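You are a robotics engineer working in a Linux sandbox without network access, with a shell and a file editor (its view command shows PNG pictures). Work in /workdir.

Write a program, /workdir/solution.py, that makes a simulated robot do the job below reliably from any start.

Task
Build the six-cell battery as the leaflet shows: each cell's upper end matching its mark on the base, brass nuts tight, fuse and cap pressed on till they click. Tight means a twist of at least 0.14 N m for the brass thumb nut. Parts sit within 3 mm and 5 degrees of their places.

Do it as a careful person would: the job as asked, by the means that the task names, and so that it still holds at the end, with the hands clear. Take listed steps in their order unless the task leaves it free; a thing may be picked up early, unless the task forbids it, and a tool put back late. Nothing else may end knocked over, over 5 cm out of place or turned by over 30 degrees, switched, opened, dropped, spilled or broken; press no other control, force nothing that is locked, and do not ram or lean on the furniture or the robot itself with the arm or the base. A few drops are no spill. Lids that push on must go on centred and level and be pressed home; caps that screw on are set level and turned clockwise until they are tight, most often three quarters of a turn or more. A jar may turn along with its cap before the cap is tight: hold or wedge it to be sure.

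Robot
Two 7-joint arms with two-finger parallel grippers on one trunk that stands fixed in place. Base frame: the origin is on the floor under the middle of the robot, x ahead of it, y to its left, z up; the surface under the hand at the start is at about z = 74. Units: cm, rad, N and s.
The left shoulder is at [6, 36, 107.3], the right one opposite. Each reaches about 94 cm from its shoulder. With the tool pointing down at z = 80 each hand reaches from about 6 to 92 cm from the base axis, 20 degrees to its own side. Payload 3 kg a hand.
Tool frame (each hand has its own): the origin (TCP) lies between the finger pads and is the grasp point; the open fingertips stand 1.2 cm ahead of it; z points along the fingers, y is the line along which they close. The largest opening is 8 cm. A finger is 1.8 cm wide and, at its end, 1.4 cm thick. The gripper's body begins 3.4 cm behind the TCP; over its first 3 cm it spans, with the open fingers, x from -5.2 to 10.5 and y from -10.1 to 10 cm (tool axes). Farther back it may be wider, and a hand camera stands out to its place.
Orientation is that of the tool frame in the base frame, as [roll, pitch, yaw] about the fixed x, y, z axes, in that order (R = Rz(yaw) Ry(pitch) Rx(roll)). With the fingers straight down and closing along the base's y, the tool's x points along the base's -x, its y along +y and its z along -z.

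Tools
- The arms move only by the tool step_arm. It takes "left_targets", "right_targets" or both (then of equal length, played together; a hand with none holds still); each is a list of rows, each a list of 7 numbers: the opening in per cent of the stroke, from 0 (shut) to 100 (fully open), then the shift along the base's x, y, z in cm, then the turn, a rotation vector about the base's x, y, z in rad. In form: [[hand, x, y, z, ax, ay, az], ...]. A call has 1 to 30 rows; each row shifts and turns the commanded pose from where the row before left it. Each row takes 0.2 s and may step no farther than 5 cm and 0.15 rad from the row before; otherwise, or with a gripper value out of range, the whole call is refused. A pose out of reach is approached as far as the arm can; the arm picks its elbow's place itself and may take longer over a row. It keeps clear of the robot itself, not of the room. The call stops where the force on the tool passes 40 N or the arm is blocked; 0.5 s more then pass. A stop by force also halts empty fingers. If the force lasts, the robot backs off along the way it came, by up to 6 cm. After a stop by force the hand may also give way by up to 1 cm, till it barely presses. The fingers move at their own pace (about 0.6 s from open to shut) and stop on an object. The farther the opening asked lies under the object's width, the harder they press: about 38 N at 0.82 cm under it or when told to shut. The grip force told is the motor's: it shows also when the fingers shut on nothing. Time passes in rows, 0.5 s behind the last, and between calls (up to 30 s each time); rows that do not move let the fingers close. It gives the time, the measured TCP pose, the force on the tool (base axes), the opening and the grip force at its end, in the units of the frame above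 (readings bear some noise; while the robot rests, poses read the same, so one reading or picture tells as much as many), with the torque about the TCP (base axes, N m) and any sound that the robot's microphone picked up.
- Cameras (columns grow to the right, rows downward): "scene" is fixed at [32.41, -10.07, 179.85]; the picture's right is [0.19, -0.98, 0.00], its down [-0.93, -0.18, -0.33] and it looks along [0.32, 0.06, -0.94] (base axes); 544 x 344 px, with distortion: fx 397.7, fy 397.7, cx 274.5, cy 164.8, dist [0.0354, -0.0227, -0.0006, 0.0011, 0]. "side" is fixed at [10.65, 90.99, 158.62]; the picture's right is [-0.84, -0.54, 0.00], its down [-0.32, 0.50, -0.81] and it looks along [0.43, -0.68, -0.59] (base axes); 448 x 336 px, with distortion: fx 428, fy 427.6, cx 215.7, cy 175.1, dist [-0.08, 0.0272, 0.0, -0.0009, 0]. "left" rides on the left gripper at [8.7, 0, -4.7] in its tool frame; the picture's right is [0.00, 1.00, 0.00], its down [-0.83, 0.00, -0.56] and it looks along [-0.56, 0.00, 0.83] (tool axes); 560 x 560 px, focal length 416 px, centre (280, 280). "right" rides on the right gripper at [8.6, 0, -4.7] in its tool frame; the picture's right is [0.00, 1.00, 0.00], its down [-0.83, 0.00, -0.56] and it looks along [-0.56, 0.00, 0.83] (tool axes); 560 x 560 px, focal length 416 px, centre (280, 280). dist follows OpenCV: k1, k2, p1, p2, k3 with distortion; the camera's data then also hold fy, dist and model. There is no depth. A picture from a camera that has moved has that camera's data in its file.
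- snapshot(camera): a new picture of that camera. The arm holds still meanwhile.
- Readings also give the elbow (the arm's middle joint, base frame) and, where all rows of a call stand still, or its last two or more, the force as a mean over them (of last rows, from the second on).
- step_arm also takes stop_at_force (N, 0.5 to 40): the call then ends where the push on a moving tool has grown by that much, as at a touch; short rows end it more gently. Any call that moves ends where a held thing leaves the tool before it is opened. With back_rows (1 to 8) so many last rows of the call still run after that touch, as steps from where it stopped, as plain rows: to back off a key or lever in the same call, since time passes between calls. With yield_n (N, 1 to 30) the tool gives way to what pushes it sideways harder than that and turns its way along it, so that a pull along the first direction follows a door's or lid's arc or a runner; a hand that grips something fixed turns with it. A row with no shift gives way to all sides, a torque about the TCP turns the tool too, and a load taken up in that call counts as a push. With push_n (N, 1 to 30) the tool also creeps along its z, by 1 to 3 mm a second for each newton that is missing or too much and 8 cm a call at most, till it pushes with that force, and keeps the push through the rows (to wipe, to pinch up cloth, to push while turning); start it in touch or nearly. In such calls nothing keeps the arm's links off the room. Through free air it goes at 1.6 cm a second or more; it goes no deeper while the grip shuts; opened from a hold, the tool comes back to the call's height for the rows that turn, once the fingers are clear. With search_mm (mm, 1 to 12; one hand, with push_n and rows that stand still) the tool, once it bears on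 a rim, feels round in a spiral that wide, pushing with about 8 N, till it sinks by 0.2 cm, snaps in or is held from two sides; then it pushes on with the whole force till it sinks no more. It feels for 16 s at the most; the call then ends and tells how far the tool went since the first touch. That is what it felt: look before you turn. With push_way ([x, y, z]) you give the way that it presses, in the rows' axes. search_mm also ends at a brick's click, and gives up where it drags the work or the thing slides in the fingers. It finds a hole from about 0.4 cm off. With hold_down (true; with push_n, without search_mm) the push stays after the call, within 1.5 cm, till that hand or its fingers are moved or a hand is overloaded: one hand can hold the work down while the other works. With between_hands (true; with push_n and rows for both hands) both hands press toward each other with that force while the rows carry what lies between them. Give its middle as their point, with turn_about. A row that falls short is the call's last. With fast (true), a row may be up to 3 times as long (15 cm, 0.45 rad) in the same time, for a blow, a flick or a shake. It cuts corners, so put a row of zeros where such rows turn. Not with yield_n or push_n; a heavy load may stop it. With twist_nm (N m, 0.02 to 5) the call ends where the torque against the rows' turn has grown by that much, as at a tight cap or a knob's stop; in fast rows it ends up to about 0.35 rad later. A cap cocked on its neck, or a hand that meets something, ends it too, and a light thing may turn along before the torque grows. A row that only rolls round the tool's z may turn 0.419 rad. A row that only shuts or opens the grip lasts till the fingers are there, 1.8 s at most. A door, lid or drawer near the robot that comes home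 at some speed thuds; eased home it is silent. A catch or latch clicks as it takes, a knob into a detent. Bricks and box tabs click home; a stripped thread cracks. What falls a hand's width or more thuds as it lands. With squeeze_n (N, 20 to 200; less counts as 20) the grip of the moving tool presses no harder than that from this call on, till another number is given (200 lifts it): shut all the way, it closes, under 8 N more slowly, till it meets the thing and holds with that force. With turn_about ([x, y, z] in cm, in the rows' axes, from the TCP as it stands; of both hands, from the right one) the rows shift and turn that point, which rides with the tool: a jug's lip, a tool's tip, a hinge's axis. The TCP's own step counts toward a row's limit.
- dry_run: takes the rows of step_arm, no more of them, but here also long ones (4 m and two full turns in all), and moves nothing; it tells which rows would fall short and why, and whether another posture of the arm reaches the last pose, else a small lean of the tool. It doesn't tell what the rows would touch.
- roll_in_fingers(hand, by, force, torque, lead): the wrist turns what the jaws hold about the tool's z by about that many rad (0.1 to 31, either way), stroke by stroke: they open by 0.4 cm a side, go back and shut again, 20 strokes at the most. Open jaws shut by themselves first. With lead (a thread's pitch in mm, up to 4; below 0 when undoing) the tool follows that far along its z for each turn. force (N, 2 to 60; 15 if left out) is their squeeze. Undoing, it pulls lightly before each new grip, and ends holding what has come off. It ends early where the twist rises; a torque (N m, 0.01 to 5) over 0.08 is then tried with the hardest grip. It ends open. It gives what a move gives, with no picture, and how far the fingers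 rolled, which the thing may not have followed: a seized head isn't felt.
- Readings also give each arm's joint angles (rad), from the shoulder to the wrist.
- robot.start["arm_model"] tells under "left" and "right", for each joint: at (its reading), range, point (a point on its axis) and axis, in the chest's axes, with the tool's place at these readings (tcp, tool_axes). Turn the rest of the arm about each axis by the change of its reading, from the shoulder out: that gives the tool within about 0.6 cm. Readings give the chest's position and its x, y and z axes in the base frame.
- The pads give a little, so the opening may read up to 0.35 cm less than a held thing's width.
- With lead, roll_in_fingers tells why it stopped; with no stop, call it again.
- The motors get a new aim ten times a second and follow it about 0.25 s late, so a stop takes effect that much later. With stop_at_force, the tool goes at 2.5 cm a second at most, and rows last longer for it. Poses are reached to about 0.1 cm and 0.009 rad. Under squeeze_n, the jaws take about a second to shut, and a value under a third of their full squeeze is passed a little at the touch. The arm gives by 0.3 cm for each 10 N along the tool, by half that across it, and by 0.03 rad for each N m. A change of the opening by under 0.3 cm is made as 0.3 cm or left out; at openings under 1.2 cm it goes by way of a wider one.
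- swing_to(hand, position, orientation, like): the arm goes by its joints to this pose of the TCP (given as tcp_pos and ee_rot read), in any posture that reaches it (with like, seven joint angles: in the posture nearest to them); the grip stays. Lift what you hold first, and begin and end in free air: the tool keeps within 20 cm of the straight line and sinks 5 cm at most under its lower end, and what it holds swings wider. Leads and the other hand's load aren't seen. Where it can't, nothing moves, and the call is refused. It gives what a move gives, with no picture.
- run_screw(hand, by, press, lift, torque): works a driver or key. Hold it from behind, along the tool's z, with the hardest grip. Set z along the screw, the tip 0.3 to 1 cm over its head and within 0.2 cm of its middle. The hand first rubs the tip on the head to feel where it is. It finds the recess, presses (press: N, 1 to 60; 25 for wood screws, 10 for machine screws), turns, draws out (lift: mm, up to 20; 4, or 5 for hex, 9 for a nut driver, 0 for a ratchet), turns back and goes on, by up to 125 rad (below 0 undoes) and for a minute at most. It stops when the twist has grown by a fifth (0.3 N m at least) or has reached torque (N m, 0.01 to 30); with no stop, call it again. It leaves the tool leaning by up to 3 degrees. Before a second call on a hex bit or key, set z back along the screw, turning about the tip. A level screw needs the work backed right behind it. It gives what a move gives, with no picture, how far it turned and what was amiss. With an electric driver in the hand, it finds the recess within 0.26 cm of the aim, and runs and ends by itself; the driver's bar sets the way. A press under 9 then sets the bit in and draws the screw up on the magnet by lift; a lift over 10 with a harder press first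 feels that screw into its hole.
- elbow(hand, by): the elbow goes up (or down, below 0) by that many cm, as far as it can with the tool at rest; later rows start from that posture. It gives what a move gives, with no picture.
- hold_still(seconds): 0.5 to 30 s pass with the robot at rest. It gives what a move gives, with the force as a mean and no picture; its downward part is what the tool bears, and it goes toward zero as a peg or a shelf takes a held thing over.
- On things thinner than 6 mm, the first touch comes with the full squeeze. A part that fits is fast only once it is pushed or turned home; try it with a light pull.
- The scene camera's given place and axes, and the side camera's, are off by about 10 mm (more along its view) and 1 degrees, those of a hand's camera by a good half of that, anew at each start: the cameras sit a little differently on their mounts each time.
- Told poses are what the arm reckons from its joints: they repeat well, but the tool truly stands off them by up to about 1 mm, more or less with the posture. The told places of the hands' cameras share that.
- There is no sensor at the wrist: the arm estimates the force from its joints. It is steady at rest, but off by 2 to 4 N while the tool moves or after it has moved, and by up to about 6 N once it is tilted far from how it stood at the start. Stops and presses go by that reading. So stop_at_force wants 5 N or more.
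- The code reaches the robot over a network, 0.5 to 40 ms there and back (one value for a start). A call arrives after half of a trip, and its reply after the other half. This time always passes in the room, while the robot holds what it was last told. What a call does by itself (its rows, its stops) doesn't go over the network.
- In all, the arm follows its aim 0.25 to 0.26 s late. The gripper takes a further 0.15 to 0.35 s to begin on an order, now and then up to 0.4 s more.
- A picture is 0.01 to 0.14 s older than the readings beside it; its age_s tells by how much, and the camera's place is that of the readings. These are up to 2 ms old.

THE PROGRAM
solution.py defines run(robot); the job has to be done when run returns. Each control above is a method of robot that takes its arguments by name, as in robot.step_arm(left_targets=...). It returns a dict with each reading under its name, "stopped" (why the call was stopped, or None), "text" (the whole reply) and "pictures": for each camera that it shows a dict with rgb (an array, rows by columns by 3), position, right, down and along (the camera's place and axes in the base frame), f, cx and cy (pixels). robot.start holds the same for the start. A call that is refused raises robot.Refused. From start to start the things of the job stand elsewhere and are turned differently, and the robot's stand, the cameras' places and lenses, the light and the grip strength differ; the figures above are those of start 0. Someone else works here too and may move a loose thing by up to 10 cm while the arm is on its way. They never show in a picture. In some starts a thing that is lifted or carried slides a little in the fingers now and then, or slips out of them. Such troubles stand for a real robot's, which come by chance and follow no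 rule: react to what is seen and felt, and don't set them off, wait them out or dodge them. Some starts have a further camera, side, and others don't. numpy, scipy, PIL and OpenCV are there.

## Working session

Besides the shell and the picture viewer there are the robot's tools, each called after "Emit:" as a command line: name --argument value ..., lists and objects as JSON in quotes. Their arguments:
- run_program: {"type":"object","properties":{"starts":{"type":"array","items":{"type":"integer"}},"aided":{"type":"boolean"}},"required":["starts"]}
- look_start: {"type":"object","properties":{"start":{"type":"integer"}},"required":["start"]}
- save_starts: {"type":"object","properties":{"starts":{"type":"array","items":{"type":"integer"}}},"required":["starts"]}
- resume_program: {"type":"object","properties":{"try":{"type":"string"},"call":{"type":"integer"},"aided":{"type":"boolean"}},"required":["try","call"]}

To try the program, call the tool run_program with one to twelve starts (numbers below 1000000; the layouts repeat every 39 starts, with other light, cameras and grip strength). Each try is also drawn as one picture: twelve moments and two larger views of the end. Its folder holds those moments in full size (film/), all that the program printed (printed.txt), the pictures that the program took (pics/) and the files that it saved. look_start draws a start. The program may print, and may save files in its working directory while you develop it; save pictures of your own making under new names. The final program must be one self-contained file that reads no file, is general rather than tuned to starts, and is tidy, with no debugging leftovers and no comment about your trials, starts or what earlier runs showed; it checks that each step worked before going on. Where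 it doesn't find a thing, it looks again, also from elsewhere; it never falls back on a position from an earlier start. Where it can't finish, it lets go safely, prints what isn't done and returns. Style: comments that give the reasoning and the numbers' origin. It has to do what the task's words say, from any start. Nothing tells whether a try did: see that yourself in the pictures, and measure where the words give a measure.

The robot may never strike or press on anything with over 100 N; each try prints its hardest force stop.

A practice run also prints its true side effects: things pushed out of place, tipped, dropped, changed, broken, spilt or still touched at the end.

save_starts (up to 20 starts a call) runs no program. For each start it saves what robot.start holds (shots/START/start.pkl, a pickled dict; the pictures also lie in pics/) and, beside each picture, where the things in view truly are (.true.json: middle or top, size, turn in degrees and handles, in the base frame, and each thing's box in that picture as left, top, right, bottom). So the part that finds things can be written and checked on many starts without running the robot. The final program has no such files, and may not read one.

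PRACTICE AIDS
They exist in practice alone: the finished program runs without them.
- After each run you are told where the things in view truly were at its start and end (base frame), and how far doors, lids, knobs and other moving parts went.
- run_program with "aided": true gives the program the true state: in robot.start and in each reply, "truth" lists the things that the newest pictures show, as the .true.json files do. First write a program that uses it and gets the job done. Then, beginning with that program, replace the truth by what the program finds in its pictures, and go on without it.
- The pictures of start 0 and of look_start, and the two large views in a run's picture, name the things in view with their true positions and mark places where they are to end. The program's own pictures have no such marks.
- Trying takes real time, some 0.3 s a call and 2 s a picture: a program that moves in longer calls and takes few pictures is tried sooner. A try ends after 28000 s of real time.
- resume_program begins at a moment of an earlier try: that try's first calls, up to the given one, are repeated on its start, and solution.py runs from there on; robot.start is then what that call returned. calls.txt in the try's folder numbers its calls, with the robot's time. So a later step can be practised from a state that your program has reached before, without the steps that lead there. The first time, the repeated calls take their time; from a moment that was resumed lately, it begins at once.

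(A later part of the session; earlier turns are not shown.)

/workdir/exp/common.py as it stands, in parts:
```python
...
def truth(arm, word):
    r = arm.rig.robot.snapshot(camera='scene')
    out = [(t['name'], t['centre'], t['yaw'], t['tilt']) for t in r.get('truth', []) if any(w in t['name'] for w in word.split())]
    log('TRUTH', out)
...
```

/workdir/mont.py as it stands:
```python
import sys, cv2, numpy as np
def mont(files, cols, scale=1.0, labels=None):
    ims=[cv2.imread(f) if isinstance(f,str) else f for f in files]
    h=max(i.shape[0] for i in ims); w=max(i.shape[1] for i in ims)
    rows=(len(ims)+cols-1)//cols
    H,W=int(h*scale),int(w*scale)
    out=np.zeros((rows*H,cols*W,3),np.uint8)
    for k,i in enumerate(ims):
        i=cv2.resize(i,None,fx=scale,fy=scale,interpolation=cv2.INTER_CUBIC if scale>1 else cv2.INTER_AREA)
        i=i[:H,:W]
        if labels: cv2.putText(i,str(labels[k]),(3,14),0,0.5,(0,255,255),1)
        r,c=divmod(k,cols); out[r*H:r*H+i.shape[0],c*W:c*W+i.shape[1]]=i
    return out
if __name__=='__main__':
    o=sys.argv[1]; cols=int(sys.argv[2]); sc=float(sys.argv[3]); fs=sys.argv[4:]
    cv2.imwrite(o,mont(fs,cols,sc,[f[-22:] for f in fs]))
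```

```bash
cd /workdir; cat src/a_geometry.py src/b_vision.py
```

```text
import copy
import itertools

import cv2
import numpy as np
from scipy.spatial.transform import Rotation

# ---------------------------------------------------------------------------
# Geometry. Lengths are in cm, angles in rad, poses are 4 x 4 matrices.
# ---------------------------------------------------------------------------

EX, EY, EZ = np.eye(3)
DEG = np.pi / 180


def unit(v):
    return v / np.maximum(np.linalg.norm(v, axis=-1, keepdims=True), 1e-12)


def wrap(angle):
    return (angle + np.pi) % (2 * np.pi) - np.pi


def turn(rotvec):
    return cv2.Rodrigues(np.asarray(rotvec, float))[0]


def rotvec_of(axes):
    return Rotation.from_matrix(axes).as_rotvec()


def pose(place=(0, 0, 0), axes=None):
    result = np.eye(4)
    result[:3, 3] = place
    if axes is not None:
        result[:3, :3] = axes
    return result


def level(place, yaw):
    return pose(place, turn(EZ * yaw))


def inverse(p):
    return pose(-p[:3, :3].T @ p[:3, 3], p[:3, :3].T)


def apply(p, points):
    return np.asarray(points, float) @ p[:3, :3].T + p[:3, 3]


def shifted(p, shift):
    return pose(p[:3, 3] + shift, p[:3, :3])


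def nudged(p, step):
    """The pose moved by step = (shift, rotation vector), in its own axes."""
    return p @ pose(step[:3], turn(step[3:]))


def difference(a, b):
    """The step that nudges pose a to pose b."""
    d = inverse(a) @ b
    return np.r_[d[:3, 3], rotvec_of(d[:3, :3])]


def yaw_of(p):
    return np.arctan2(p[1, 0], p[0, 0])


def tilt_of(p):
    return np.arccos(np.clip(p[2, 2], -1, 1))


def distance(a, b):
    return float(np.linalg.norm(np.asarray(a, float) - b))


# ---------------------------------------------------------------------------
# Pictures and colours
# ---------------------------------------------------------------------------

# Each paint: hue (degrees, middle and half width), saturation range and range of
# brightness, all after dividing by the colour of the table top in the same picture.
PAINTS = {
    'orange': ((22, 11), (0.62, 1.1), (0.35, 9)),
    'red': ((357, 12), (0.55, 1.1), (0.25, 9)),
    'brass': ((43, 11), (0.60, 1.1), (0.22, 9)),
    'green': ((135, 32), (0.30, 1.1), (0.12, 9)),
    'blue': ((216, 16), (0.50, 1.1), (0.25, 9)),
    'purple': ((272, 22), (0.35, 1.1), (0.22, 9)),
    'wood': ((35, 12), (0.24, 0.62), (0.20, 9)),
    'black': (None, (-1, 0.45), (-1, 0.42)),
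    'grey': ((225, 60), (0.02, 0.25), (0.55, 9)),
    'metal': (None, (-1, 0.25), (0.30, 9)),
}


def ramp(value, low, high, soft):
    """1 well inside low..high, 0 well outside, one half on the limits."""
    return np.clip(np.minimum(value - low, high - value) / soft + 0.5, 0, 1)


def likeness(colours, paint):
    """How much balanced colours (an array of rows x columns x 3) look like a paint."""
    hue, saturation, value = np.moveaxis(cv2.cvtColor(colours, cv2.COLOR_RGB2HSV), -1, 0)
    hues, saturations, values = PAINTS[paint]
    result = ramp(saturation, *saturations, 0.1) * ramp(value, *values, 0.1)
    if hues:
        result *= ramp((hue - hues[0] + 180) % 360 - 180, -hues[1], hues[1], 5)
    return result


# A hand camera's told pose in its tool's frame: the mean over many starts' readings.
CAMERA = pose((8.572, 0, -4.748), turn(-0.5975 * EY) @ turn(np.pi / 2 * EZ))


class View:
    """A hand camera's picture, its told pose, and its pose after the mount's correction."""

    def __init__(self, picture, mount=np.eye(4), solids=(), white=None):
        axes = np.column_stack([picture[k] for k in ('right', 'down', 'along')])
        self.told = pose(picture['position'], Rotation.from_matrix(axes).as_matrix())
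        self.tool = self.told @ inverse(CAMERA)
        self.mount = mount
        self.f = picture['f']
        # The told centre counts from the picture's corner, arrays from the first pixel's middle.
        self.centre = np.array([picture['cx'], picture['cy']]) - 0.5
        self.rgb = picture['rgb']
        self.size = np.array(self.rgb.shape[1::-1])
        self.solids = list(solids)
        self.white = self.table_colour() if white is None else white

    def table_colour(self):
        """The table fills most of a view, and it is bright and nearly colourless."""
        pixels = self.rgb[::6, ::6].reshape(-1, 3).astype(np.float32) + 1
        value = pixels.max(1)
        pale = pixels[(pixels.min(1) > 0.7 * value) & (value > 0.6 * np.percentile(value, 90))]
        return np.median(pale if len(pale) > 50 else pixels, axis=0)

    @property
    def pose(self):
        return self.told @ self.mount

    def project(self, points):
        local = apply(inverse(self.pose), points)
        return self.centre + self.f * local[..., :2] / np.maximum(local[..., 2:], 1e-3)

    def ray(self, pixels):
        xy = (np.asarray(pixels, float) - self.centre) / self.f
        return unit(np.concatenate([xy, np.ones_like(xy[..., :1])], -1) @ self.pose[:3, :3].T)

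    def at_height(self, pixels, z):
        eye, ray = self.pose[:3, 3], self.ray(pixels)
        return eye + ray * (z - eye[2]) / np.minimum(ray[..., 2:], -1e-3)

    def inside(self, pixels, margin=2):
        return np.all((pixels > margin) & (pixels < self.size - 1 - margin), axis=-1)

    def colours(self, pixels):
        """Balanced colours at an array (rows x columns x 2) of pixel places."""
        return cv2.remap(self.rgb, pixels.astype(np.float32), None, cv2.INTER_LINEAR,
                         borderMode=cv2.BORDER_REPLICATE) / self.white

    def sees(self, points, solids=()):
        """Which points lie in the picture with no finger, nor any of solids, in front."""
        free = self.inside(self.project(points))
        for solid in [*self.solids, *solids]:
            free &= ~blocks(solid, points, self.pose[:3, 3])
        return free


# ---------------------------------------------------------------------------
# Shapes: every part is a few upright prisms, with rims (holes, prints) on their tops
# ---------------------------------------------------------------------------

def outline(length, width, radius=0.0, at=(0, 0), spacing=0.25):
    """Points round a rectangle with rounded corners, and the outward normals there."""
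    points, normals = [], []
    half = np.array([length, width]) / 2 - radius
    for k, corner in enumerate([(1, 1), (-1, 1), (-1, -1), (1, -1)]):
        count = max(int(radius * np.pi / 2 / spacing), 3) if radius else 0
        for angle in (k + (np.arange(count) + 0.5) / max(count, 1)) * np.pi / 2:
            normal = np.array([np.cos(angle), np.sin(angle)])
            points.append(half * corner + radius * normal)
            normals.append(normal)
        normal = np.round([-np.sin(k * np.pi / 2), np.cos(k * np.pi / 2)])
        along = np.array([-normal[1], normal[0]])
        span = 2 * half[k % 2]
        count = max(int(span / spacing), 2) if span > 1e-6 else 0
        for s in (np.arange(count) + 0.5) / max(count, 1) * span:
            points.append(half * corner + radius * normal + s * along)
            normals.append(normal)
    return np.array(points) + at, np.array(normals)


def circle(diameter, at=(0, 0)):
    return outline(diameter, diameter, diameter / 2, at, spacing=min(0.2, diameter / 6))


class Prism:
    def __init__(self, paint, length, width, low, high, radius=0.0, at=(0, 0), rims=(),
                 spacing=0.25):
        self.paint, self.low, self.high, self.radius, self.rims = paint, low, high, radius, rims
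        self.points, self.normals = outline(length, width, radius, at, spacing)
        self.corners = at + np.array([(1, 1), (-1, 1), (-1, -1), (1, -1)]) * (
            np.array([length, width]) / 2 - radius)
        # For hiding what is behind it, eight sides are near enough to any outline.
        sides = np.array([(np.cos(a), np.sin(a), 0) for a in np.arange(8) * np.pi / 4])
        self.planes = np.vstack([sides, EZ, -EZ])
        self.offsets = np.r_[(self.corners @ sides[:, :2].T).max(0) + radius, high, -low]

    def moved(self, x, z):
        other = copy.copy(self)
        other.low, other.high = self.low + z, self.high + z
        other.points, other.corners = self.points + (x, 0), self.corners + (x, 0)
        other.rims = [(points + (x, 0), normals) for points, normals in self.rims]
        other.offsets = self.offsets + self.planes @ (x, 0, z)
        return other

    def solid(self, where, margin=0.0):
        planes = self.planes @ where[:3, :3].T
        return planes, self.offsets + planes @ where[:3, 3] + margin

    def edges(self, eye):
        """Rows of (point, tangent, way into the painted face, 1 if on the silhouette)."""
        rows = []

        def add(xy, z, normals, inward, outer):
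            n = np.c_[normals, np.zeros(len(xy))]
            rows.append(np.c_[xy, np.full(len(xy), z), np.cross(EZ, n), inward(n),
                              np.broadcast_to(outer, len(xy))])

        facing = np.sum(self.normals * (eye[:2] - self.points), axis=1) > 0
        for z, out in ((self.high, 1), (self.low, -1)):
            if (eye[2] - z) * out > 0:
                add(self.points, z, self.normals, lambda n: -n, ~facing)
            else:
                add(self.points[facing], z, self.normals[facing], lambda n: 0 * n - out * EZ, 1)
        if eye[2] > self.high:
            for points, normals in self.rims:
                add(points, self.high, normals, lambda n: n, 0)
        # The two upright lines where the sides turn away from the eye.
        way = self.corners - eye[:2]
        reach = np.linalg.norm(way, axis=1)
        heights = np.arange(self.low + 0.15, self.high - 0.1, 0.25)
        if reach.min() > self.radius + 0.3 and len(heights) > 2 and facing.any():
            ahead = np.arctan2(*way.mean(0)[::-1])
            bearing = wrap(np.arctan2(way[:, 1], way[:, 0]) - ahead)
            for side in (1, -1):
                grazing = side * bearing + np.arcsin(self.radius / reach)
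                k = grazing.argmax()
                angle = ahead + side * (grazing[k] + np.pi / 2)
                normal = np.array([np.cos(angle), np.sin(angle), 0])
                foot = self.corners[k] + self.radius * normal[:2]
                rows.append(np.array([[*foot, z, *EZ, *-normal, 1] for z in heights]))
        return np.vstack(rows)


def rod(paint, diameter, low, high, at=(0, 0), rims=(), spacing=0.2):
    return Prism(paint, diameter, diameter, low, high, diameter / 2, at, rims, spacing)


def blocks(solid, points, eye):
    """Which of the sight lines from points to the eye pass through a convex solid."""
    planes, offsets = solid
    room = offsets - points @ planes.T
    rate = (eye - points) @ planes.T
    when = room / np.where(np.abs(rate) < 1e-9, 1e-9, rate)
    enter = np.where(rate < -1e-9, when, 0).max(-1)
    leave = np.where(rate >= -1e-9, when, 1).min(-1)
    return np.maximum(enter, 0) < np.minimum(leave, 1)


# ---------------------------------------------------------------------------
# Fitting a shape's edges to pictures
# ---------------------------------------------------------------------------

def find_edges(view, shape, where, reach, hidden_by=()):
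    """Search reach cm to both sides of each visible edge point for the edge in the picture.

    Returns rows of (point in the shape's frame, pixel found, normal in the picture,
    weight, offset from the expected pixel)."""
    eye = apply(inverse(where), view.pose[:3, 3])
    own = [prism.solid(where, -0.04) for prism in shape]
    found = [np.zeros((0, 9))]
    for k, prism in enumerate(shape):
        if prism.paint is None:
            continue
        edges = prism.edges(eye)
        edges = edges[view.sees(apply(where, edges[:, :3]), [*own[:k], *own[k + 1:], *hidden_by])]
        if not len(edges):
            continue
        pixel, ahead, inner = (view.project(apply(where, edges[:, :3] + 0.01 * step))
                               for step in (0, edges[:, 3:6], edges[:, 6:9]))
        tangent = unit(ahead - pixel)
        normal = np.c_[tangent[:, 1], -tangent[:, 0]]
        normal *= -np.sign(np.sum(normal * (inner - pixel), axis=1, keepdims=True))
        scale = view.f / np.linalg.norm(edges[:, :3] - eye, axis=1).mean()
        span = max(reach * scale, 2.0)
        # Half-pixel steps along the normal; three lines side by side lessen the grain.
        steps = np.arange(-int(2 * span) - 6, int(2 * span) + 7) / 2
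        lines = (pixel[:, None, None] + normal[:, None, None] * steps[:, None, None]
                 + tangent[:, None, None] * np.array([-1, 0, 1])[:, None])
        profile = view.colours(lines.reshape(len(pixel), -1, 2))
        profile = profile.reshape(len(pixel), -1, 3, 3).mean(2)
        painted = cv2.blur(likeness(profile, prism.paint), (3, 1))
        # The square root lets an edge between two dark colours count as well.
        soft = cv2.GaussianBlur(np.sqrt(profile + 0.02), (5, 1), 1.0)
        slope = np.linalg.norm(soft[:, 7:-5] - soft[:, 5:-7], axis=2)
        within, beyond = painted[:, 2:-10], painted[:, 10:-2]
        score = (np.sqrt(slope) * (0.1 + within) * (1 - 0.8 * beyond * edges[:, 9:])
                 * np.exp(-0.5 * (steps[6:-6] / span) ** 2))
        peak = (slope[:, 1:-1] >= slope[:, :-2]) & (slope[:, 1:-1] >= slope[:, 2:])
        best = (score[:, 1:-1] * peak).argmax(1) + 1
        row = np.arange(len(best))
        before, top, after = (slope[row, best + i] for i in (-1, 0, 1))
        offset = steps[6 + best] + np.clip(
            0.25 * (after - before) / np.maximum(2 * top - before - after, 1e-6), -0.5, 0.5)
        weight = (np.clip((top - 0.012) / 0.06, 0, 1) * (0.1 + 0.9 * within[row, best])
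                  * peak[row, best - 1])
        pixel = pixel + normal * offset[:, None]
        found.append(np.c_[edges[:, :3], pixel, normal, weight * view.inside(pixel), offset])
    return np.vstack(found)


def edge_equations(view, where, found):
    """Misses in pixels, and their derivatives by a nudge of the shape and of the camera."""
    to_camera = inverse(view.pose) @ where
    local = apply(to_camera, found[:, :3])
    flat = local[:, :2] / local[:, 2:]
    normal = found[:, 5:7]
    miss = np.sum((view.centre + view.f * flat - found[:, 3:5]) * normal, axis=1)
    by_point = view.f / local[:, 2:] * np.c_[normal, -np.sum(normal * flat, axis=1)]
    in_shape = by_point @ to_camera[:3, :3]
    return (miss, np.c_[in_shape, np.cross(found[:, :3], in_shape)],
            -np.c_[by_point, np.cross(local, by_point)])


def fit(shape, views, guess, spread, reaches=(1.0, 0.5, 0.25, 0.1, 0.05), hidden_by=(),
        with_mount=False):
    """The pose at which the shape's edges lie on the views' edges, and the share that do.

    spread tells how far the guess may be off along and about the shape's own axes.
    with_mount also corrects the camera's mount, which all the views share."""
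    where, mount = guess, views[0].mount
    # The mount is told to be off by some 6 mm and 0.6 degrees.
    prior = 1 / np.r_[spread, [0.6] * 3, [0.012] * 3] ** 2
    free = 12 if with_mount else 6
    for reach in reaches:
        found = [find_edges(view, shape, where, reach, hidden_by) for view in views]
        for _ in range(4):
            parts = [edge_equations(view, where, f) for view, f in zip(views, found)]
            miss, by_shape, by_camera = (np.concatenate(p) for p in zip(*parts))
            weight = np.concatenate(found)[:, 7]
            if weight.sum() < 5:
                return guess, 0.0
            # Cauchy weights, as wide as the better half of the misses.
            width = max(np.median(np.abs(miss[weight > 0.5 * weight.max()])) * 1.5, 0.4)
            weight = weight / (width ** 2 + miss ** 2) / 4
            slopes = np.c_[by_shape, by_camera][:, :free]
            off = np.r_[difference(guess, where), difference(np.eye(4), mount)][:free]
            step = -np.linalg.solve((slopes.T * weight) @ slopes + np.diag(prior[:free]),
                                    slopes.T @ (weight * miss) + prior[:free] * off)
            where = nudged(where, step[:6])
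            if with_mount:
                mount = nudged(mount, step[6:])
                for view in views:
                    view.mount = mount
    return where, float(np.mean((np.abs(miss) < 1.0) & (np.concatenate(found)[:, 7] > 0.25)))
```

```bash
cd /workdir; cat src/c_parts.py src/d_arm.py src/_dbg.py build.py dev.py
```

```text
# ---------------------------------------------------------------------------
# The kit, as measured in close-up pictures. In each part's frame z is up from its
# underside, and x runs from the battery's + end to its - end.
# ---------------------------------------------------------------------------

POST_X, POST_TOP = 8.2, 10.8
CELL_X = np.arange(6) * 2.4 - 6
SOCKET_X, FUSE_X = -4.0, 3.2
POST_HOLES = [circle(0.56, (x, 0)) for x in (-POST_X, POST_X)]


def cell_shape(bottom, top):
    return [rod(bottom, 2.1, 0.08, 1.1), rod('green', 2.1, 1.1, 5.9), rod(top, 2.1, 5.9, 6.9),
            rod(top, 1.9, 6.95, 7.0, rims=[circle(0.96)])]


SHAPES = {
    'base': [Prism('orange', 19.2, 5.2, 0.2, 1.0, 0.6, rims=[outline(1.8, 0.9, 0, (x, -2.0)) for x in CELL_X]),
             *[rod('metal', 0.5, 1.0, POST_TOP - 0.1, (x, 0)) for x in (-POST_X, POST_X)]],
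    'link strip': [Prism('blue', 18, 2.8, 0, 0.6, 0.3,
                         rims=POST_HOLES + [outline(3.8, 1.2, 0.45, (x, 0)) for x in (-4.8, 0, 4.8)])],
    'black holder': [Prism('black', 18, 2.8, 0, 1.2, 0.3,
                           rims=POST_HOLES + [circle(2.17, (x, 0)) for x in CELL_X])],
    'grey holder': [Prism('grey', 18, 2.8, 0, 1.2, 0.3,
                          rims=POST_HOLES + [circle(1.58, (x, 0)) for x in CELL_X])],
    'contact board': [Prism('green', 18, 2.8, 0, 0.2, 0.3,
                            rims=POST_HOLES + [outline(0.84, 1.4, 0, (x, 0)) for x in (-6.4, 6.4)]),
                      Prism('brass', 1.6, 0.84, 0.2, 2.0, 0.05, (SOCKET_X, 0), spacing=0.15),
                      Prism('black', 3.6, 1.4, 0.2, 1.7, 0.1, (FUSE_X, 0))],
    'cover': [Prism('orange', 18.4, 3.2, 0, 1.0, 0.5,
                    rims=POST_HOLES + [outline(1.72, 0.95, 0, (SOCKET_X, 0)), outline(3.76, 1.52, 0, (FUSE_X, 0))])],
    'plus cell': cell_shape('black', 'red'),
    'minus cell': cell_shape('red', 'black'),
    'nut': [rod('brass', 1.88, 1.14, 1.2, rims=[circle(0.61)], spacing=0.1),
            rod('brass', 1.98, 0.38, 1.12, spacing=0.15), rod('brass', 1.3, 0, 0.38, spacing=0.15)],
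    'cap': [Prism('red', 2.2, 1.4, 0, 1.6, 0.2, spacing=0.12)],
    # The fuse is described lying flat, with its blades along +y.
    'fuse': [Prism('purple', 2.9, 2.0, 0, 0.9, 0, (0, -0.6), spacing=0.15),
             *[Prism('metal', 0.8, 1.2, 0.39, 0.51, 0, (x, 1.0), spacing=0.15) for x in (-0.8, 0.8)]],
}


# ---------------------------------------------------------------------------
# The arms
# ---------------------------------------------------------------------------

DOWN = np.diag([-1.0, 1.0, -1.0])
STROKE = 8.0


def tool_axes(yaw, lean=(0, 0, 0)):
    """Fingers down and turned by yaw, then leant by a level rotation vector."""
    return turn(lean) @ turn(EZ * yaw) @ DOWN


def lean_toward(bearing, angle):
    """The lean that points the fingers by an angle toward a bearing."""
    return angle * np.array([np.sin(bearing), -np.cos(bearing), 0])


def yaw_and_lean(axes):
    swing = np.cross(-EZ, axes[:, 2])
    lean = unit(swing) * np.arccos(np.clip(-axes[2, 2], -1, 1))
    return yaw_of(turn(-lean) @ axes @ DOWN), lean


def finger_solids(tool, width):
    """A box round each finger, a little generous, for what the fingers hide."""
    return [Prism(None, 2.3, 3.0, -3.5, 1.25, 0, (0, side * (width / 2 + 1.45))).solid(tool) for side in (1, -1)]


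class Rig:
    """The robot and its newest readings."""

    def __init__(self, robot):
        self.robot, self.readings, self.heard = robot, dict(robot.start), ''

    def call(self, tool, **arguments):
        reply = getattr(self.robot, tool)(**arguments)
        self.readings.update(reply)
        self.heard += reply['text']
        log('   ', tool, {k: (len(v) if 'targets' in k else v) for k, v in arguments.items()}, brief(reply))  #DBG
        return reply


class Arm:
    def __init__(self, rig, side):
        self.rig, self.side = rig, side
        self.sign = 1 if side == 'left' else -1
        self.shoulder = np.array([6, 36 * self.sign, 107.3])
        self.opening = STROKE
        self.mount = np.eye(4)
        # The tool's readings stand a steady 0.5 mm or so off the camera's told places.
        # Every picture measures that, and all poses here are kept in the camera's terms.
        self.biases = [View(rig.readings['pictures'][side]).tool[:3, 3] - self.reading('tcp_pos')]
        self.aim = self.pose

    def reading(self, name):
        return np.array(self.rig.readings[f'{self.side}_{name}'])

    @property
    def pose(self):
        return pose(self.reading('tcp_pos') + np.mean(self.biases, axis=0),
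                    Rotation.from_euler('xyz', self.reading('ee_rot')).as_matrix())

    @property
    def width(self):
        return float(self.reading('width'))

    def bearing(self, place):
        return np.arctan2(*(place - self.shoulder)[1::-1])

    def wrist_turn(self, target):
        """How far the last joint stands from the middle of its range, near enough.

        That middle is 45 degrees inward of the line from the shoulder."""
        return wrap(yaw_and_lean(target[:3, :3])[0] - self.bearing(target[:3, 3]) + self.sign * 45 * DEG)

    def path(self, start, end, pace=4.5):
        """Poses from start to end, a row apart; the wrist turns through its range's middle."""
        (yaw, lean), (_, last_lean) = yaw_and_lean(start[:3, :3]), yaw_and_lean(end[:3, :3])
        swing = (self.wrist_turn(end) - self.wrist_turn(start)
                 + self.bearing(end[:3, 3]) - self.bearing(start[:3, 3]))
        shift = end[:3, 3] - start[:3, 3]
        count = int(max(np.linalg.norm(shift) / pace, (abs(swing) + distance(lean, last_lean)) / 0.14)) + 1
        return [pose(start[:3, 3] + s * shift, tool_axes(yaw + s * swing, lean + s * (last_lean - lean)))
                for s in np.arange(1, count + 1) / count]

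    def rows(self, poses):
        return [[100 * self.opening / STROKE, *map(float, b[:3, 3] - a[:3, 3]),
                 *map(float, rotvec_of(b[:3, :3] @ a[:3, :3].T))] for a, b in zip([self.aim, *poses], poses)]

    def follow(self, poses, **options):
        """Play poses row by row. True if nothing stopped the arm on the way."""
        for k in range(0, len(poses), 30):
            rows = self.rows(poses[k:k + 30])
            reply = self.rig.call('step_arm', **{self.side + '_targets': rows}, **options)
            self.aim = poses[k:k + 30][-1]
            # After a stop, or short of a far pose, the robot's own aim is where it stands.
            miss = difference(self.aim, self.pose)
            if reply['stopped'] or np.linalg.norm(miss[:3]) > 0.6 or np.linalg.norm(miss[3:]) > 0.06:
                self.aim = self.pose
                return False
        return True

    def move(self, *targets, pace=4.5, **options):
        poses = [self.aim]
        for target in targets:
            poses += self.path(poses[-1], target, pace)
        return self.follow(poses[1:], **options)

    def settle(self, target, points=((0, 0, 0),), within=0.035):
        """Go to the target so that points of the tool's frame are right from side to side.

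        The arm ignores steps under 1 mm and lands with a scatter that its readings show,
        so it goes 4 mm up and back, aiming off by most of its last miss."""
        self.move(target)
        for _ in range(6):
            if np.linalg.norm((apply(self.pose, points) - apply(target, points))[:, :2], axis=1).max() < within:
                return
            aim = nudged(self.aim, -0.7 * difference(target, self.pose))
            self.follow([shifted(aim, 0.4 * EZ) @ level((0, 0, 0), 0.012), aim])

    def grip(self, opening, **options):
        self.opening = float(np.clip(opening, 0, STROKE))
        self.follow([self.aim], **options)
        return self.width

    def look(self):
        picture = self.rig.robot.snapshot(camera=self.side)['pictures'][self.side]
        view = View(picture, self.mount, finger_solids(self.pose, self.width))
        self.biases.append(view.tool[:3, 3] - self.reading('tcp_pos'))
        keep(self, picture)  #DBG
        return view


import pickle as _pickle, time as _time, re as _re
np.set_printoptions(precision=3, suppress=True, linewidth=200)
_T0 = _time.time()
_KEPT = []
def log(*a):
    with open('log.txt', 'a') as f:
        print(f'{_time.time()-_T0:6.1f}', *a, file=f)
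def brief(r):
    t = r.get('text', '')
    extra = [l for l in t.split('\n') if not _re.match(r'(left|right)[_ ]|time_s|chest', l)]
    return f"t={r.get('time_s')} " + ' '.join(f"{s[0].upper()}{r.get(s+'_tcp_pos')} F{r.get(s+'_ft_force')} w{r.get(s+'_width')}" for s in ('left', 'right')) + ' | ' + ' / '.join(extra)[:700]
def keep(arm, picture):
    _KEPT.append(dict(side=arm.side, pic={k: v for k, v in picture.items() if k != 'rgb'}, tool=arm.pose, width=arm.width, mount=arm.mount.copy()))
    _pickle.dump(_KEPT, open('kept.pkl', 'wb'))
    log('    picture', len(_KEPT) - 1, arm.side)


import sys,glob
# python3 build.py [experiment.py] [--final]
final='--final' in sys.argv
args=[a for a in sys.argv[1:] if not a.startswith('--')]
parts=[open(f).read() for f in sorted(glob.glob('/workdir/src/[a-y]_*.py'))]
tail="".join(open(a).read() for a in args) if args else open('/workdir/src/z_run.py').read()
if not final: parts.insert(1,open('/workdir/src/_dbg.py').read())
s=''.join(p.rstrip('\n')+'\n\n\n' for p in parts)+tail
if final: s=''.join(l for l in s.splitlines(True) if not l.rstrip().endswith('#DBG'))
open('/workdir/solution.py','w').write(s)
compile(s,'solution.py','exec'); print(len(s.splitlines()),'lines')
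import glob,pickle,json,sys,os
exec(''.join(open(f).read() for f in sorted(glob.glob('/workdir/src/[a-y]_*.py'))))
from mont import mont
np.set_printoptions(precision=3,suppress=True,linewidth=160)
def draw(view,shape,where,scale=2,reach=None,crop=True,hidden=(),img=None):
    im=cv2.resize(view.rgb[:,:,::-1],None,fx=scale,fy=scale,interpolation=cv2.INTER_CUBIC) if img is None else img
    f=find_edges(view,shape,where,reach or 0.05,hidden)
    px=view.project(apply(where,f[:,:3]))
    for p,r in zip(px,f):
        ok=r[7]>0.25 and abs(r[8])<1
        cv2.circle(im,tuple(np.round(((p+0.5)*scale-0.5)*16).astype(int)),12,(0,255,0) if ok else (255,0,255),-1,cv2.LINE_AA,4)
    if crop and len(px):
        lo=np.maximum((px.min(0)-15)*scale,0).astype(int); hi=((px.max(0)+15)*scale).astype(int)
        im=im[lo[1]:hi[1],lo[0]:hi[0]]
    return im
def rectify(view,where,z,xr,yr,res=0.01):
    xs=np.arange(xr[0],xr[1],res); ys=np.arange(yr[1],yr[0],-res)
    X,Y=np.meshgrid(xs,ys); P=np.stack([X,Y,0*X+z],-1)
    px=view.project(apply(where,P)).astype(np.float32)
    return cv2.remap(view.rgb[:,:,::-1].copy(),px,None,cv2.INTER_CUBIC)
def grid(im,xr,yr,res,step=1.0):
    im=im.copy()
    for x in np.arange(np.ceil(xr[0]/step)*step,xr[1],step):
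        c=int(round((x-xr[0])/res)); im[::4,min(c,im.shape[1]-1)]=(255,255,0); cv2.putText(im,f'{x:g}',(c+2,10),0,0.35,(255,255,0),1)
    for y in np.arange(np.ceil(yr[0]/step)*step,yr[1],step):
        r=int(round((yr[1]-y)/res)); im[min(r,im.shape[0]-1),::4]=(255,255,0); cv2.putText(im,f'{y:g}',(2,r-2),0,0.35,(255,255,0),1)
    return im
def loadpic(path):
    d=json.load(open(path+'.json')); d['rgb']=cv2.imread(path+'.png')[:,:,::-1].copy(); return d
def tune(make,par,views,guess,spread,rng=0.12,rounds=2,keys=None,hidden=()):
    par=dict(par); w,q=fit(make(**par),views,guess,spread,hidden_by=hidden)
    for it in range(rounds):
        for k in keys or par:
            vals=par[k]+np.linspace(-rng,rng,13)/(1+it); cs=[]
            for v in vals:
                if v<0 and k.startswith('r'): cs.append(9); continue
                sh=make(**{**par,k:v})
                w2,_=fit(sh,views,w,spread,(0.08,),hidden_by=hidden)
                f=np.vstack([find_edges(V,sh,w2,0.05,hidden) for V in views])
                cs.append(np.sum(f[:,7]*np.minimum(np.abs(f[:,8]),1.5))/f[:,7].sum())
            par[k]=float(vals[np.argmin(cs)])
            w,q=fit(make(**par),views,w,spread,(0.1,0.05),hidden_by=hidden)
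    print({k:round(v,3) for k,v in par.items()},'q',round(q,2),'cost',round(min(cs),3),w[:3,3],rotvec_of(w[:3,:3])/DEG)
    return par,w
def kept(run):
    d=sorted(glob.glob(f'/workdir/runs/{run}*'))[0]
    K=pickle.load(open(d+'/kept.pkl','rb'))
    fs=sorted([f for f in glob.glob(d+'/pics/*_left.png')+glob.glob(d+'/pics/*_right.png')],key=lambda f:int(os.path.basename(f).split('_')[0]))
    fs=fs[-len(K):]; V=[]
    for k,f in zip(K,fs):
        p=dict(k['pic'],rgb=cv2.imread(f)[:,:,::-1].copy())
        v=View(p,k['mount'],finger_solids(k['tool'],k['width'])); v.side=k['side']; v.width=k['width']; v.file=f; V.append(v)
    return V
```

```bash
cd /workdir; cat exp/common.py exp/e1.py exp/e2.py exp/e3.py exp/e5.py exp/e6.py exp/e7.py exp/survey.py; ls runs
```

```text
MOUNT={'left': [[0.9999921474047987, -0.002786833198551414, -0.002817568005170955, 0.45685503332094973], [0.002771344104189813, 0.9999811095362501, -0.005486366967968417, 0.665406129259418], [0.002832804369610483, 0.005478515435270348, 0.9999809803631411, -0.3348548021161025], [0.0, 0.0, 0.0, 1.0]], 'right': [[0.9997448150063306, -0.01998701233417072, -0.010527307628852876, 0.6075196006553889], [0.020011974273068396, 0.9997971607582281, 0.0022711727100131287, 0.21301335881173802], [0.010479778320787522, -0.0024812653502528452, 0.9999420071027169, 0.31547046628775705], [0.0, 0.0, 0.0, 1.0]]}
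def setup(robot):
    rig = Rig(robot)
    rig.readings['pictures']={s:robot.snapshot(camera=s)['pictures'][s] for s in ('left','right')}
    L, R = Arm(rig, 'left'), Arm(rig, 'right')
    for a in (L, R):
        a.mount = np.array(MOUNT[a.side]); a.opening = min(8, a.width)
    return rig, L, R
def truth(arm, word):
    r = arm.rig.robot.snapshot(camera='scene')
    out = [(t['name'], t['centre'], t['yaw'], t['tilt']) for t in r.get('truth', []) if any(w in t['name'] for w in word.split())]
    log('TRUTH', out)
def show(p): return f"{p[:3,3]} rot {rotvec_of(p[:3,:3])/DEG}"
S=np.array([.5,.5,.5,.03,.03,.06])
def measure(arm, name, guess, hover, offs=((0,4,0),(0,-4,0)), spread=S, hidden=lambda: (), reaches=(0.5,0.25,0.1,0.05), shape=None):
    V=[]
    for o in offs:
        arm.move(hover @ pose(o)); v=arm.look(); v.solids+=list(hidden()); V.append(v)
    w,q=fit(shape or SHAPES[name],V,guess,spread,reaches)
    log('FIT',name,show(w),round(q,2)); return w
def in_hand(arm,name,guess):
    v=arm.look(); w,q=fit(SHAPES[name],[v],v.tool@guess,[.3,.1,.3,.02,.05,.01],(0.3,0.15,0.05,0.03))
    h=inverse(v.tool)@w; log('INHAND',name,difference(guess,h),round(q,2)); return h
def at_z(p,z): return shifted(p,EZ*(z-p[2,3]))
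def park(a): a.move(at_z(a.aim,105),pose([40,50*a.sign,108],DOWN))
def mv(name,x,z): return [p.moved(x,z) for p in SHAPES[name]]
def full_stack():
    stack=SHAPES['base']+mv('link strip',0,1.0)+mv('black holder',0,1.6)
    for k in range(6): stack+=mv(['plus cell','minus cell'][k%2],CELL_X[k],1.6)
    return stack+mv('grey holder',0,7.6)+mv('contact board',0,8.8)+mv('cover',0,9.0)
def facing(arm, place, wrist):
    yaw = arm.bearing(np.array(place)) - arm.sign*45*DEG + wrist
    return pose(place, tool_axes(yaw))
def rolls(start, angle):
    n=int(abs(angle)/0.41)+1
    return [start@level([0,0,0],angle*(k+1)/n) for k in range(n)]
def see_nut(R,w):
    v=R.look(); w2,q=fit(SHAPES['nut'],[v],w,[.3,.3,.3,.005,.005,.001],(0.3,0.15,0.05,0.03)); return level(w2[:3,3],0),q
def pecks(R,name,held,base,stack,x,top,deep,offs,force,hover):
    for o in offs:
        T=hover(base,x,o,top+.35)
        R.settle(T,[held[:3,3]])
        ok=R.move(shifted(R.aim,EZ*(deep-top-.35)),pace=.2,stop_at_force=force)
        log('PECK',force,o,ok,difference(base@pose([x,0,0]),R.pose@held)[:3],R.reading('ft_force'))
        R.move(hover(base,x,(0,0),top+.6))
def top_stack(): return mv('contact board',0,8.8)+mv('cover',0,9.0)+SHAPES['base'][1:]
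def spot(fitted,local,axes=np.eye(3)): return level(apply(fitted,local),yaw_of(fitted))@pose(axes=axes)
def press(R,base,x,z):
    R.move(at_z(R.aim,max(R.aim[2,3],90))); R.grip(0)
    T=spot(base,[x,0,z+1.2+1],tool_axes(90*DEG))
    R.move(at_z(T,90),T)
    for f in (10,20,30):
        ok=R.move(shifted(T,-3*EZ),pace=.2,stop_at_force=f); log('PRESS',f,ok,R.pose[2,3]-1.2-base[2,3])
    R.move(at_z(T,91))
def run(robot):
    rig,L,R=setup(robot); park(R)
    base=level([62.4,-1.3,74.1],-95*DEG)
    for name,c,top,zb in (('link strip',[57.1,22.3,75.5],.6,.8),('black holder',[69.1,22.4,75.5],1.2,1.4)):
        w=level(c,-90*DEG)
        G=pose([-4,0,1.2+(0.1 if top<1 else 0.55)],tool_axes(0))
        w=measure(L,name,w,at_z(w@G,90))
        w=level(w[:3,3],yaw_of(w))
        L.opening=4.6
        L.move(shifted(w@G,3*EZ)); L.move(w@G,stop_at_force=6)
        L.grip(0)
        L.move(shifted(L.aim,2*EZ),pace=1); L.move(at_z(L.aim,92))
        held=in_hand(L,name,inverse(G))
        hover=base@pose([0,0,13])@inverse(held)
        base=measure(L,'base',base,hover,((0,7,0),(0,-7,0)),hidden=lambda:[p.solid(L.pose@held,.05) for p in SHAPES[name]])
        base=level(base[:3,3],yaw_of(base))
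        L.settle(base@pose([0,0,11.2])@inverse(held))
        held=in_hand(L,name,held)
        log('part vs base',difference(base,L.pose@held))
        ok=L.move(shifted(L.aim,-1.6*EZ),pace=.2,stop_at_force=6)
        L.look(); log('OK',ok)
        ok=L.move(at_z(L.aim,base[2,3]+3.3),pace=.5,stop_at_force=6)
        L.look(); log('OK',ok)
        L.grip(4.5); L.look()
        L.move(at_z(L.aim,90))
        truth(L,'base link black')
        base=measure(L,'base',base,at_z(L.aim,90),((0,7,0),(0,-7,0)),hidden=lambda:[p.solid(base@pose([0,0,zb]),.05) for p in SHAPES[name]])
        base=level(base[:3,3],yaw_of(base))
    park(L)
def run(robot):
    rig,L,R=setup(robot)
    base=level([62.4,-1.2,74.0],-95*DEG)
    stack=SHAPES['base']+mv('link strip',0,1.0)+mv('black holder',0,1.6)
    cells=[('plus cell',[46.2,-10.5,74],20,0),('minus cell',[68.6,-20.6,74.6],90,0),('plus cell',[73.9,-2.3,74],0,8),('minus cell',[68.4,-25.8,74.6],90,0),('plus cell',[79.9,-24.5,74],90,0),('minus cell',[74.1,-15.7,74.6],90,0)]
    for k,(name,c,yaw,lean) in enumerate(cells):
        w=level(c,0)
        G=pose([0,0,6.4],tool_axes(yaw*DEG,lean_toward(R.bearing(np.array(c)),lean*DEG)))
        R.opening=5
        w=measure(R,name,w,at_z(w@G,91),spread=[.5,.5,.5,.01,.01,.01])
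        w=level(w[:3,3],0)
        R.move(shifted(w@G,3*EZ)); R.move(w@G,stop_at_force=6)
        R.grip(0)
        R.move(shifted(R.aim,3.5*EZ),pace=1); R.move(at_z(R.aim,94))
        v=R.look(); h,q=fit(SHAPES[name],[v],R.pose@inverse(G),[.2,.05,.3,.02,.08,.001],(0.3,0.15,0.05,0.03))
        held=inverse(R.pose)@h; log('INHAND',difference(inverse(G),held),q)
        # spin about the cell's axis so that the tool's x lies along the row
        spin=yaw_of(inverse(held)@pose(axes=DOWN)); held=held@level([0,0,0],spin+np.pi)
        hover=base@pose([CELL_X[k],0,11.5])@inverse(held)
        base=measure(R,'base',base,hover,((0,6,0),(0,-6,0)),hidden=lambda:[p.solid(R.pose@held,.05) for p in SHAPES[name]],shape=stack)
        base=level(base[:3,3],yaw_of(base))
        R.move(base@pose([CELL_X[k],0,11.5])@inverse(held))
        R.move(base@pose([CELL_X[k],0,3.4])@inverse(held),pace=2)
        v=R.look(); h,q=fit(SHAPES[name],[v],R.pose@held,[.1,.05,.1,.01,.02,.001],(0.15,0.05,0.03))
        v.solids+=[p.solid(h,.05) for p in SHAPES[name]]
        b2,q2=fit(stack,[v],base,[.1,.1,.05,.002,.002,.01],(.15,.05,.03))
        log('cell vs base',difference(base@pose([CELL_X[k],0,0]),R.pose@held),'seen',difference(b2@pose([CELL_X[k],0,0]),h),q,q2)
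        ok=R.move(base@pose([CELL_X[k],0,1.55])@inverse(held),pace=.3,stop_at_force=6)
        log('OK',ok,difference(base@pose([CELL_X[k],0,0]),R.pose@held))
        R.grip(4.0); R.look()
        R.move(at_z(R.aim,91))
        truth(R,'base lithium')
        stack=stack+mv(name,CELL_X[k],1.6)
    park(R)
def run(robot):
    rig,L,R=setup(robot)
    base=level([62.5,-1.2,74.0],-95*DEG)
    stack=SHAPES['base']+mv('link strip',0,1.0)+mv('black holder',0,1.6)
    for k in range(6): stack+=mv(['plus cell','minus cell'][k%2],CELL_X[k],1.6)
    for name,c,yaw,G,zb in (('grey holder',[39.3,-.4,74],153,pose([-4,0,1.6],tool_axes(np.pi*0)),7.6),('contact board',[75.1,22.4,75.4],-90,pose([3.2,0,1.7],tool_axes(0)),8.6),('cover',[63.1,22.4,75.4],-90,pose([-4,0,1.4],tool_axes(0)),8.8)):
        w=level(c,yaw*DEG)
        w=measure(L,name,w,at_z(w@G,91))
        w=level(w[:3,3],yaw_of(w))
        L.opening=4.8
        L.move(shifted(w@G,3*EZ)); L.move(w@G,stop_at_force=6)
        L.grip(0)
        L.move(shifted(L.aim,2*EZ),pace=1); L.move(at_z(L.aim,93))
        held=in_hand(L,name,inverse(G))
        hover=base@pose([0,0,15])@inverse(held)
        base=measure(L,'base',base,hover,((0,7,0),(0,-7,0)),hidden=lambda:[p.solid(L.pose@held,.05) for p in SHAPES[name]],shape=stack)
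        base=level(base[:3,3],yaw_of(base))
        L.settle(base@pose([0,0,11.2])@inverse(held))
        held=in_hand(L,name,held)
        log('part vs base',difference(base,L.pose@held))
        ok=L.move(base@pose([0,0,zb-1])@inverse(held),pace=.25,stop_at_force=7)
        L.look(); log('OK',ok,difference(base,L.pose@held))
        L.grip(4.8); L.look()
        L.move(at_z(L.aim,93))
        truth(L,'base grey board cover')
        w=measure(L,name,base@pose([0,0,zb]),at_z(L.aim,93),((0,7,0),(0,-7,0)))
        log('part vs base',difference(base,w))
        stack+=mv(name,0,difference(base,w)[2])
    park(L)
def run(robot):
    rig,L,R=setup(robot)
    base=level([62.5,-1.2,74.0],-95.4*DEG); stack=full_stack(); nuts={}
    for c,x in (([53.7,-4.9,74],8.2),([51,.9,74],-8.2)):
        name='nut'
        w=level(c,0); G=pose([0,0,1.4],tool_axes(0))
        R.opening=4
        w=measure(R,name,w,at_z(w@G,91),spread=[.5,.5,.5,.02,.02,.01]); w=level(w[:3,3],0)
        G=pose([0,0,1.4],tool_axes(-5*DEG))
        R.move(at_z(w@G,91),shifted(w@G,3*EZ)); R.move(w@G,stop_at_force=6)
        log('before',difference(w,see_nut(R,w)[0]))
        R.grip(0); log('after',difference(w,see_nut(R,w)[0]))
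        R.move(shifted(R.aim,2*EZ),pace=1); R.move(at_z(R.aim,93))
        held=in_hand(R,name,inverse(G))
        off=held[:3,3]
        def tool_for(p,wrist):
            T=facing(R,p,wrist); return shifted(T,-T[:3,:3]@off)
        base=measure(R,'base',base,tool_for(apply(base,[x,0,14]),150*DEG),((0,4,0),(0,-4,0)),hidden=lambda:[p.solid(R.pose@held,.05) for p in SHAPES[name]],shape=stack)
        base=level(base[:3,3],yaw_of(base))
        R.settle(tool_for(apply(base,[x,0,11.2]),150*DEG)); R.look()
        ok=R.move(tool_for(apply(base,[x,0,10.4]),150*DEG),pace=.15,stop_at_force=5)
        R.look(); log('OK',ok,difference(base@pose([x,0,0]),R.pose@held))
        p=(R.aim@held)[:3,3]
        R.follow([tool_for(p-EZ*0.07*k/36,(150-k*300/36)*DEG) for k in range(1,37)],twist_nm=0.1)
        log('OK first',difference(base@pose([x,0,0]),R.pose@held),R.reading('wrist_torque'))
        R.grip(3.0)
        w,q=see_nut(R,R.pose@held); log('NUT',difference(base@pose([x,0,0]),w)[:3],q); truth(R,'base nut cover')
        if q<0.15: return
        for k in range(9):
            R.move(facing(R,w[:3,3]+1.4*EZ,R.wrist_turn(R.aim)))
            R.follow(rolls(R.aim,R.wrist_turn(R.aim)-150*DEG))
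            R.grip(0,squeeze_n=20)
            ok=R.follow(rolls(R.aim,300*DEG),twist_nm=0.1); tq=R.reading('wrist_torque')
            R.grip(3.0)
            w,q=see_nut(R,w); d=difference(base@pose([x,0,0]),w)[:3]; log('NUT',ok,d,q,tq,R.wrist_turn(R.pose)/DEG); truth(R,'base nut cover')
            if q<0.15: return
            if not ok or (d[2]<10.09 and x>0): break
        nuts[x]=w
        R.grip(4,squeeze_n=200); R.move(at_z(R.aim,93))
def run(robot):
    rig,L,R=setup(robot)
    base=level([62.5,-1.2,74.0],-95.4*DEG); stack=full_stack()
    c,x,name=[53.7,-4.9,74],8.2,'nut'
    w=level(c,0); G=pose([0,0,1.4],tool_axes(0)); R.opening=4
    w=measure(R,name,w,at_z(w@G,91),spread=[.5,.5,.5,.02,.02,.01]); w=level(w[:3,3],0)
    R.move(at_z(w@G,91),shifted(w@G,3*EZ)); R.move(w@G,stop_at_force=6)
    R.grip(0)
    R.move(shifted(R.aim,2*EZ),pace=1); R.move(at_z(R.aim,93))
    held=in_hand(R,name,inverse(G)); off=held[:3,3]
    def hover(base,x,o,z):
        T=pose(apply(base,[x+o[0],o[1],z]),tool_axes(-5*DEG)); return shifted(T,-T[:3,:3]@off)
    base=measure(R,'base',base,hover(base,x,(0,0),14),((0,5,0),(0,-3,0)),hidden=lambda:[p.solid(R.pose@held,.05) for p in SHAPES[name]],shape=stack)
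    base=level(base[:3,3],yaw_of(base))
    R.move(hover(base,x,(0,0),11.5))
    pecks(R,name,held,base,stack,x,10.8,10.2,[(0,0),(.1,0),(-.1,0),(0,.1),(0,-.1),(.17,0),(-.17,0),(0,.17),(0,-.17)],12,hover)
    truth(R,'base'); in_hand(R,name,held)
    for o in ((.25,0),(0,.25)):
        R.settle(hover(base,x,o,10.9),[off])
        r=rig.call('step_arm',right_targets=[[0,0,0,0,0,0,0]]*3,push_n=8,search_mm=4); R.aim=R.pose
        log('PECK search',o,difference(base@pose([x,0,0]),R.pose@held)[:3]); truth(R,'base')
        R.move(shifted(R.aim,EZ))
def run(robot):
    rig,L,R=setup(robot)
    base=level([62.5,-1.2,74.0],-95.4*DEG); stack=full_stack()
    # cap
    name='cap'; w=level([71.4,-7.3,74],94*DEG); G=pose([0,0,1.7],tool_axes(0)); R.opening=3.5
    w=measure(R,name,w,at_z(w@G,91),spread=[.5,.5,.5,.005,.005,.1]); w=level(w[:3,3],yaw_of(w))
    G=pose([0,0,1.7],tool_axes(-90*DEG)); R.opening=4
    G=pose([0,0,1.7],tool_axes(90*DEG))
    R.move(at_z(w@G,91),shifted(w@G,3*EZ)); R.move(w@G,stop_at_force=6)
    R.grip(0)
    R.move(shifted(R.aim,2*EZ),pace=1); R.move(at_z(R.aim,93))
    held=in_hand(R,name,inverse(G))
    hover=spot(base,[SOCKET_X,0,14])@inverse(held)
    base=measure(R,'base',base,hover,((0,4,0),(0,-4,0)),hidden=lambda:[p.solid(R.pose@held,.05) for p in SHAPES[name]],shape=top_stack())
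    R.settle(spot(base,[SOCKET_X,0,11.2])@inverse(held),[held[:3,3]]); R.look()
    for f in (8,16,28):
        ok=R.move(spot(base,[SOCKET_X,0,9.2])@inverse(held),pace=.15,stop_at_force=f); log('OK',f,ok,difference(base@pose([SOCKET_X,0,0]),R.pose@held)); R.look(); truth(R,'cap')
    R.grip(4); R.move(at_z(R.aim,93)); truth(R,'cap base')
    # stage the fuse
    name='fuse'; w=level([78.8,-5.7,74],29*DEG); G=pose([0,-.6,1.35],tool_axes(90*DEG)); R.opening=4.5
    w=measure(R,name,w,at_z(w@G,91),spread=[.5,.5,.5,.005,.005,.1]); w=level(w[:3,3],yaw_of(w))
    R.move(at_z(w@G,91),shifted(w@G,3*EZ)); R.move(w@G,stop_at_force=6)
    R.grip(0); R.move(at_z(R.aim,90))
    w=level([45,-18,74.15],90*DEG); R.move(at_z(w@G,90),shifted(w@G,2*EZ)); R.move(w@G,stop_at_force=6); R.grip(4.5); R.move(at_z(R.aim,90))
def camera_at(place, yaw, pitch):
    axes = tool_axes(yaw, lean_toward(yaw, pitch))
    return pose(np.array(place) - axes @ CAMERA, axes)

def run(robot):
    rig = Rig(robot)
    arms = [Arm(rig, 'left'), Arm(rig, 'right')]
    log(robot.start['text'])
    for arm in arms[::-1]:
        arm.move(shifted(arm.aim, EZ * max(0, 108 - arm.aim[2, 3])), pose([40, 50 * arm.sign, 110], DOWN))
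    for arm in arms:
        for x, y in [(38, 36), (54, 36), (54, 18), (38, 18), (38, 0), (54, 0)]:
            arm.move(camera_at([x, (y + 4) * arm.sign, 116], 0, -16 * DEG))
            arm.look()
        arm.move(pose([40, 50 * arm.sign, 110], DOWN))
003_start36
004_start36
005_start36
006_start36
007_start0
007_start1
007_start13
008_start36
009_start36
010_start36
011_start36
012_start36
013_start36
014_start36
015_start36
016_start36
```

View /workdir/start0/pics/000_scene.png

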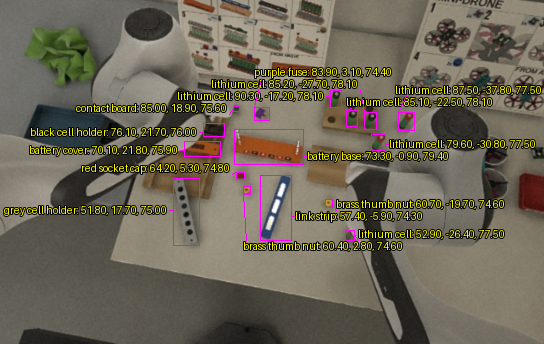

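```bash
cd /workdir; ls runs/007_start0/pics | head -40; python3 mont.py tmp/m.png 4 0.7 $(ls runs/007_start0/pics/*_left.png runs/007_start0/pics/*_right.png | grep -v 000_ | sort -t/ -k4 -n); python3 - <<'E'
import pickle
T=pickle.load(open('tmp/truth.pkl','rb'))
for t in T[36]: print(t)
E
```

```text
000_left.json
000_left.png
000_right.json
000_right.png
000_scene.json
000_scene.png
000_side.json
000_side.png
005_left.json
005_left.png
007_left.json
007_left.png
009_left.json
009_left.png
012_left.json
012_left.png
014_left.json
014_left.png
016_left.json
016_left.png
020_right.json
020_right.png
022_right.json
022_right.png
024_right.json
024_right.png
027_right.json
027_right.png
029_right.json
029_right.png
031_right.json
031_right.png
{'name': 'battery base', 'centre': [62.4, -1.3, 79.4], 'size': [19.2, 5.2, 10.8], 'yaw': -95.0, 'tilt': 0, 'foot_top_z': [74.0, 84.8], 'box': [0, 31, 132, 105]}
{'name': 'link strip', 'centre': [57.1, 22.3, 75.7], 'size': [18.0, 2.8, 0.6], 'yaw': -90.0, 'tilt': 0, 'foot_top_z': [75.4, 76.0], 'box': [169, 0, 384, 16]}
{'name': 'black cell holder', 'centre': [69.1, 22.4, 76.0], 'size': [18.0, 2.8, 1.2], 'yaw': -90.0, 'tilt': 0, 'foot_top_z': [75.4, 76.6], 'box': [185, 126, 371, 158]}
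{'name': 'grey cell holder', 'centre': [39.3, -0.4, 74.6], 'size': [18.0, 2.8, 1.2], 'yaw': 153.0, 'tilt': 0, 'foot_top_z': [74.0, 75.2]}
{'name': 'contact board', 'centre': [75.1, 22.4, 76.4], 'size': [18.0, 2.8, 2.0], 'yaw': -90.0, 'tilt': 0, 'foot_top_z': [75.4, 77.4], 'box': [194, 184, 362, 209]}
{'name': 'battery cover', 'centre': [63.1, 22.4, 75.9], 'size': [18.4, 3.2, 1.0], 'yaw': -90.0, 'tilt': 0, 'foot_top_z': [75.4, 76.4], 'box': [174, 54, 380, 95]}
{'name': 'lithium cell', 'centre': [46.2, -10.5, 77.5], 'size': [2.1, 2.1, 7.0], 'yaw': 89.0, 'tilt': 0, 'foot_top_z': [74.0, 81.0]}
{'name': 'lithium cell', 'centre': [68.6, -20.6, 78.1], 'size': [2.1, 2.1, 7.0], 'yaw': -93.0, 'tilt': 180, 'foot_top_z': [74.6, 81.6]}
{'name': 'lithium cell', 'centre': [79.9, -24.5, 77.5], 'size': [2.1, 2.1, 7.0], 'yaw': -46.0, 'tilt': 0, 'foot_top_z': [74.0, 81.0]}
{'name': 'lithium cell', 'centre': [74.1, -15.7, 78.1], 'size': [2.1, 2.1, 7.0], 'yaw': -93.0, 'tilt': 180, 'foot_top_z': [74.6, 81.6]}
{'name': 'lithium cell', 'centre': [73.9, -2.3, 77.5], 'size': [2.1, 2.1, 7.0], 'yaw': -17.0, 'tilt': 0, 'foot_top_z': [74.0, 81.0], 'box': [9, 173, 63, 218]}
{'name': 'lithium cell', 'centre': [68.4, -25.8, 78.1], 'size': [2.1, 2.1, 7.0], 'yaw': -93.0, 'tilt': 180, 'foot_top_z': [74.6, 81.6]}
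{'name': 'brass thumb nut', 'centre': [53.7, -4.9, 74.6], 'size': [2.0, 2.0, 1.2], 'yaw': 130.0, 'tilt': 0, 'foot_top_z': [74.0, 75.2]}
{'name': 'brass thumb nut', 'centre': [51.0, 0.9, 74.6], 'size': [2.0, 2.0, 1.2], 'yaw': -24.0, 'tilt': 0, 'foot_top_z': [74.0, 75.2]}
{'name': 'purple fuse', 'centre': [78.8, -5.7, 74.4], 'size': [2.9, 0.9, 3.2], 'yaw': 29.0, 'tilt': 90, 'foot_top_z': [74.0, 74.9], 'box': [15, 209, 54, 240]}
{'name': 'red socket cap', 'centre': [71.4, -7.3, 74.8], 'size': [2.2, 1.4, 1.6], 'yaw': 94.0, 'tilt': 0, 'foot_top_z': [74.0, 75.6], 'box': [0, 153, 12, 171]}
```

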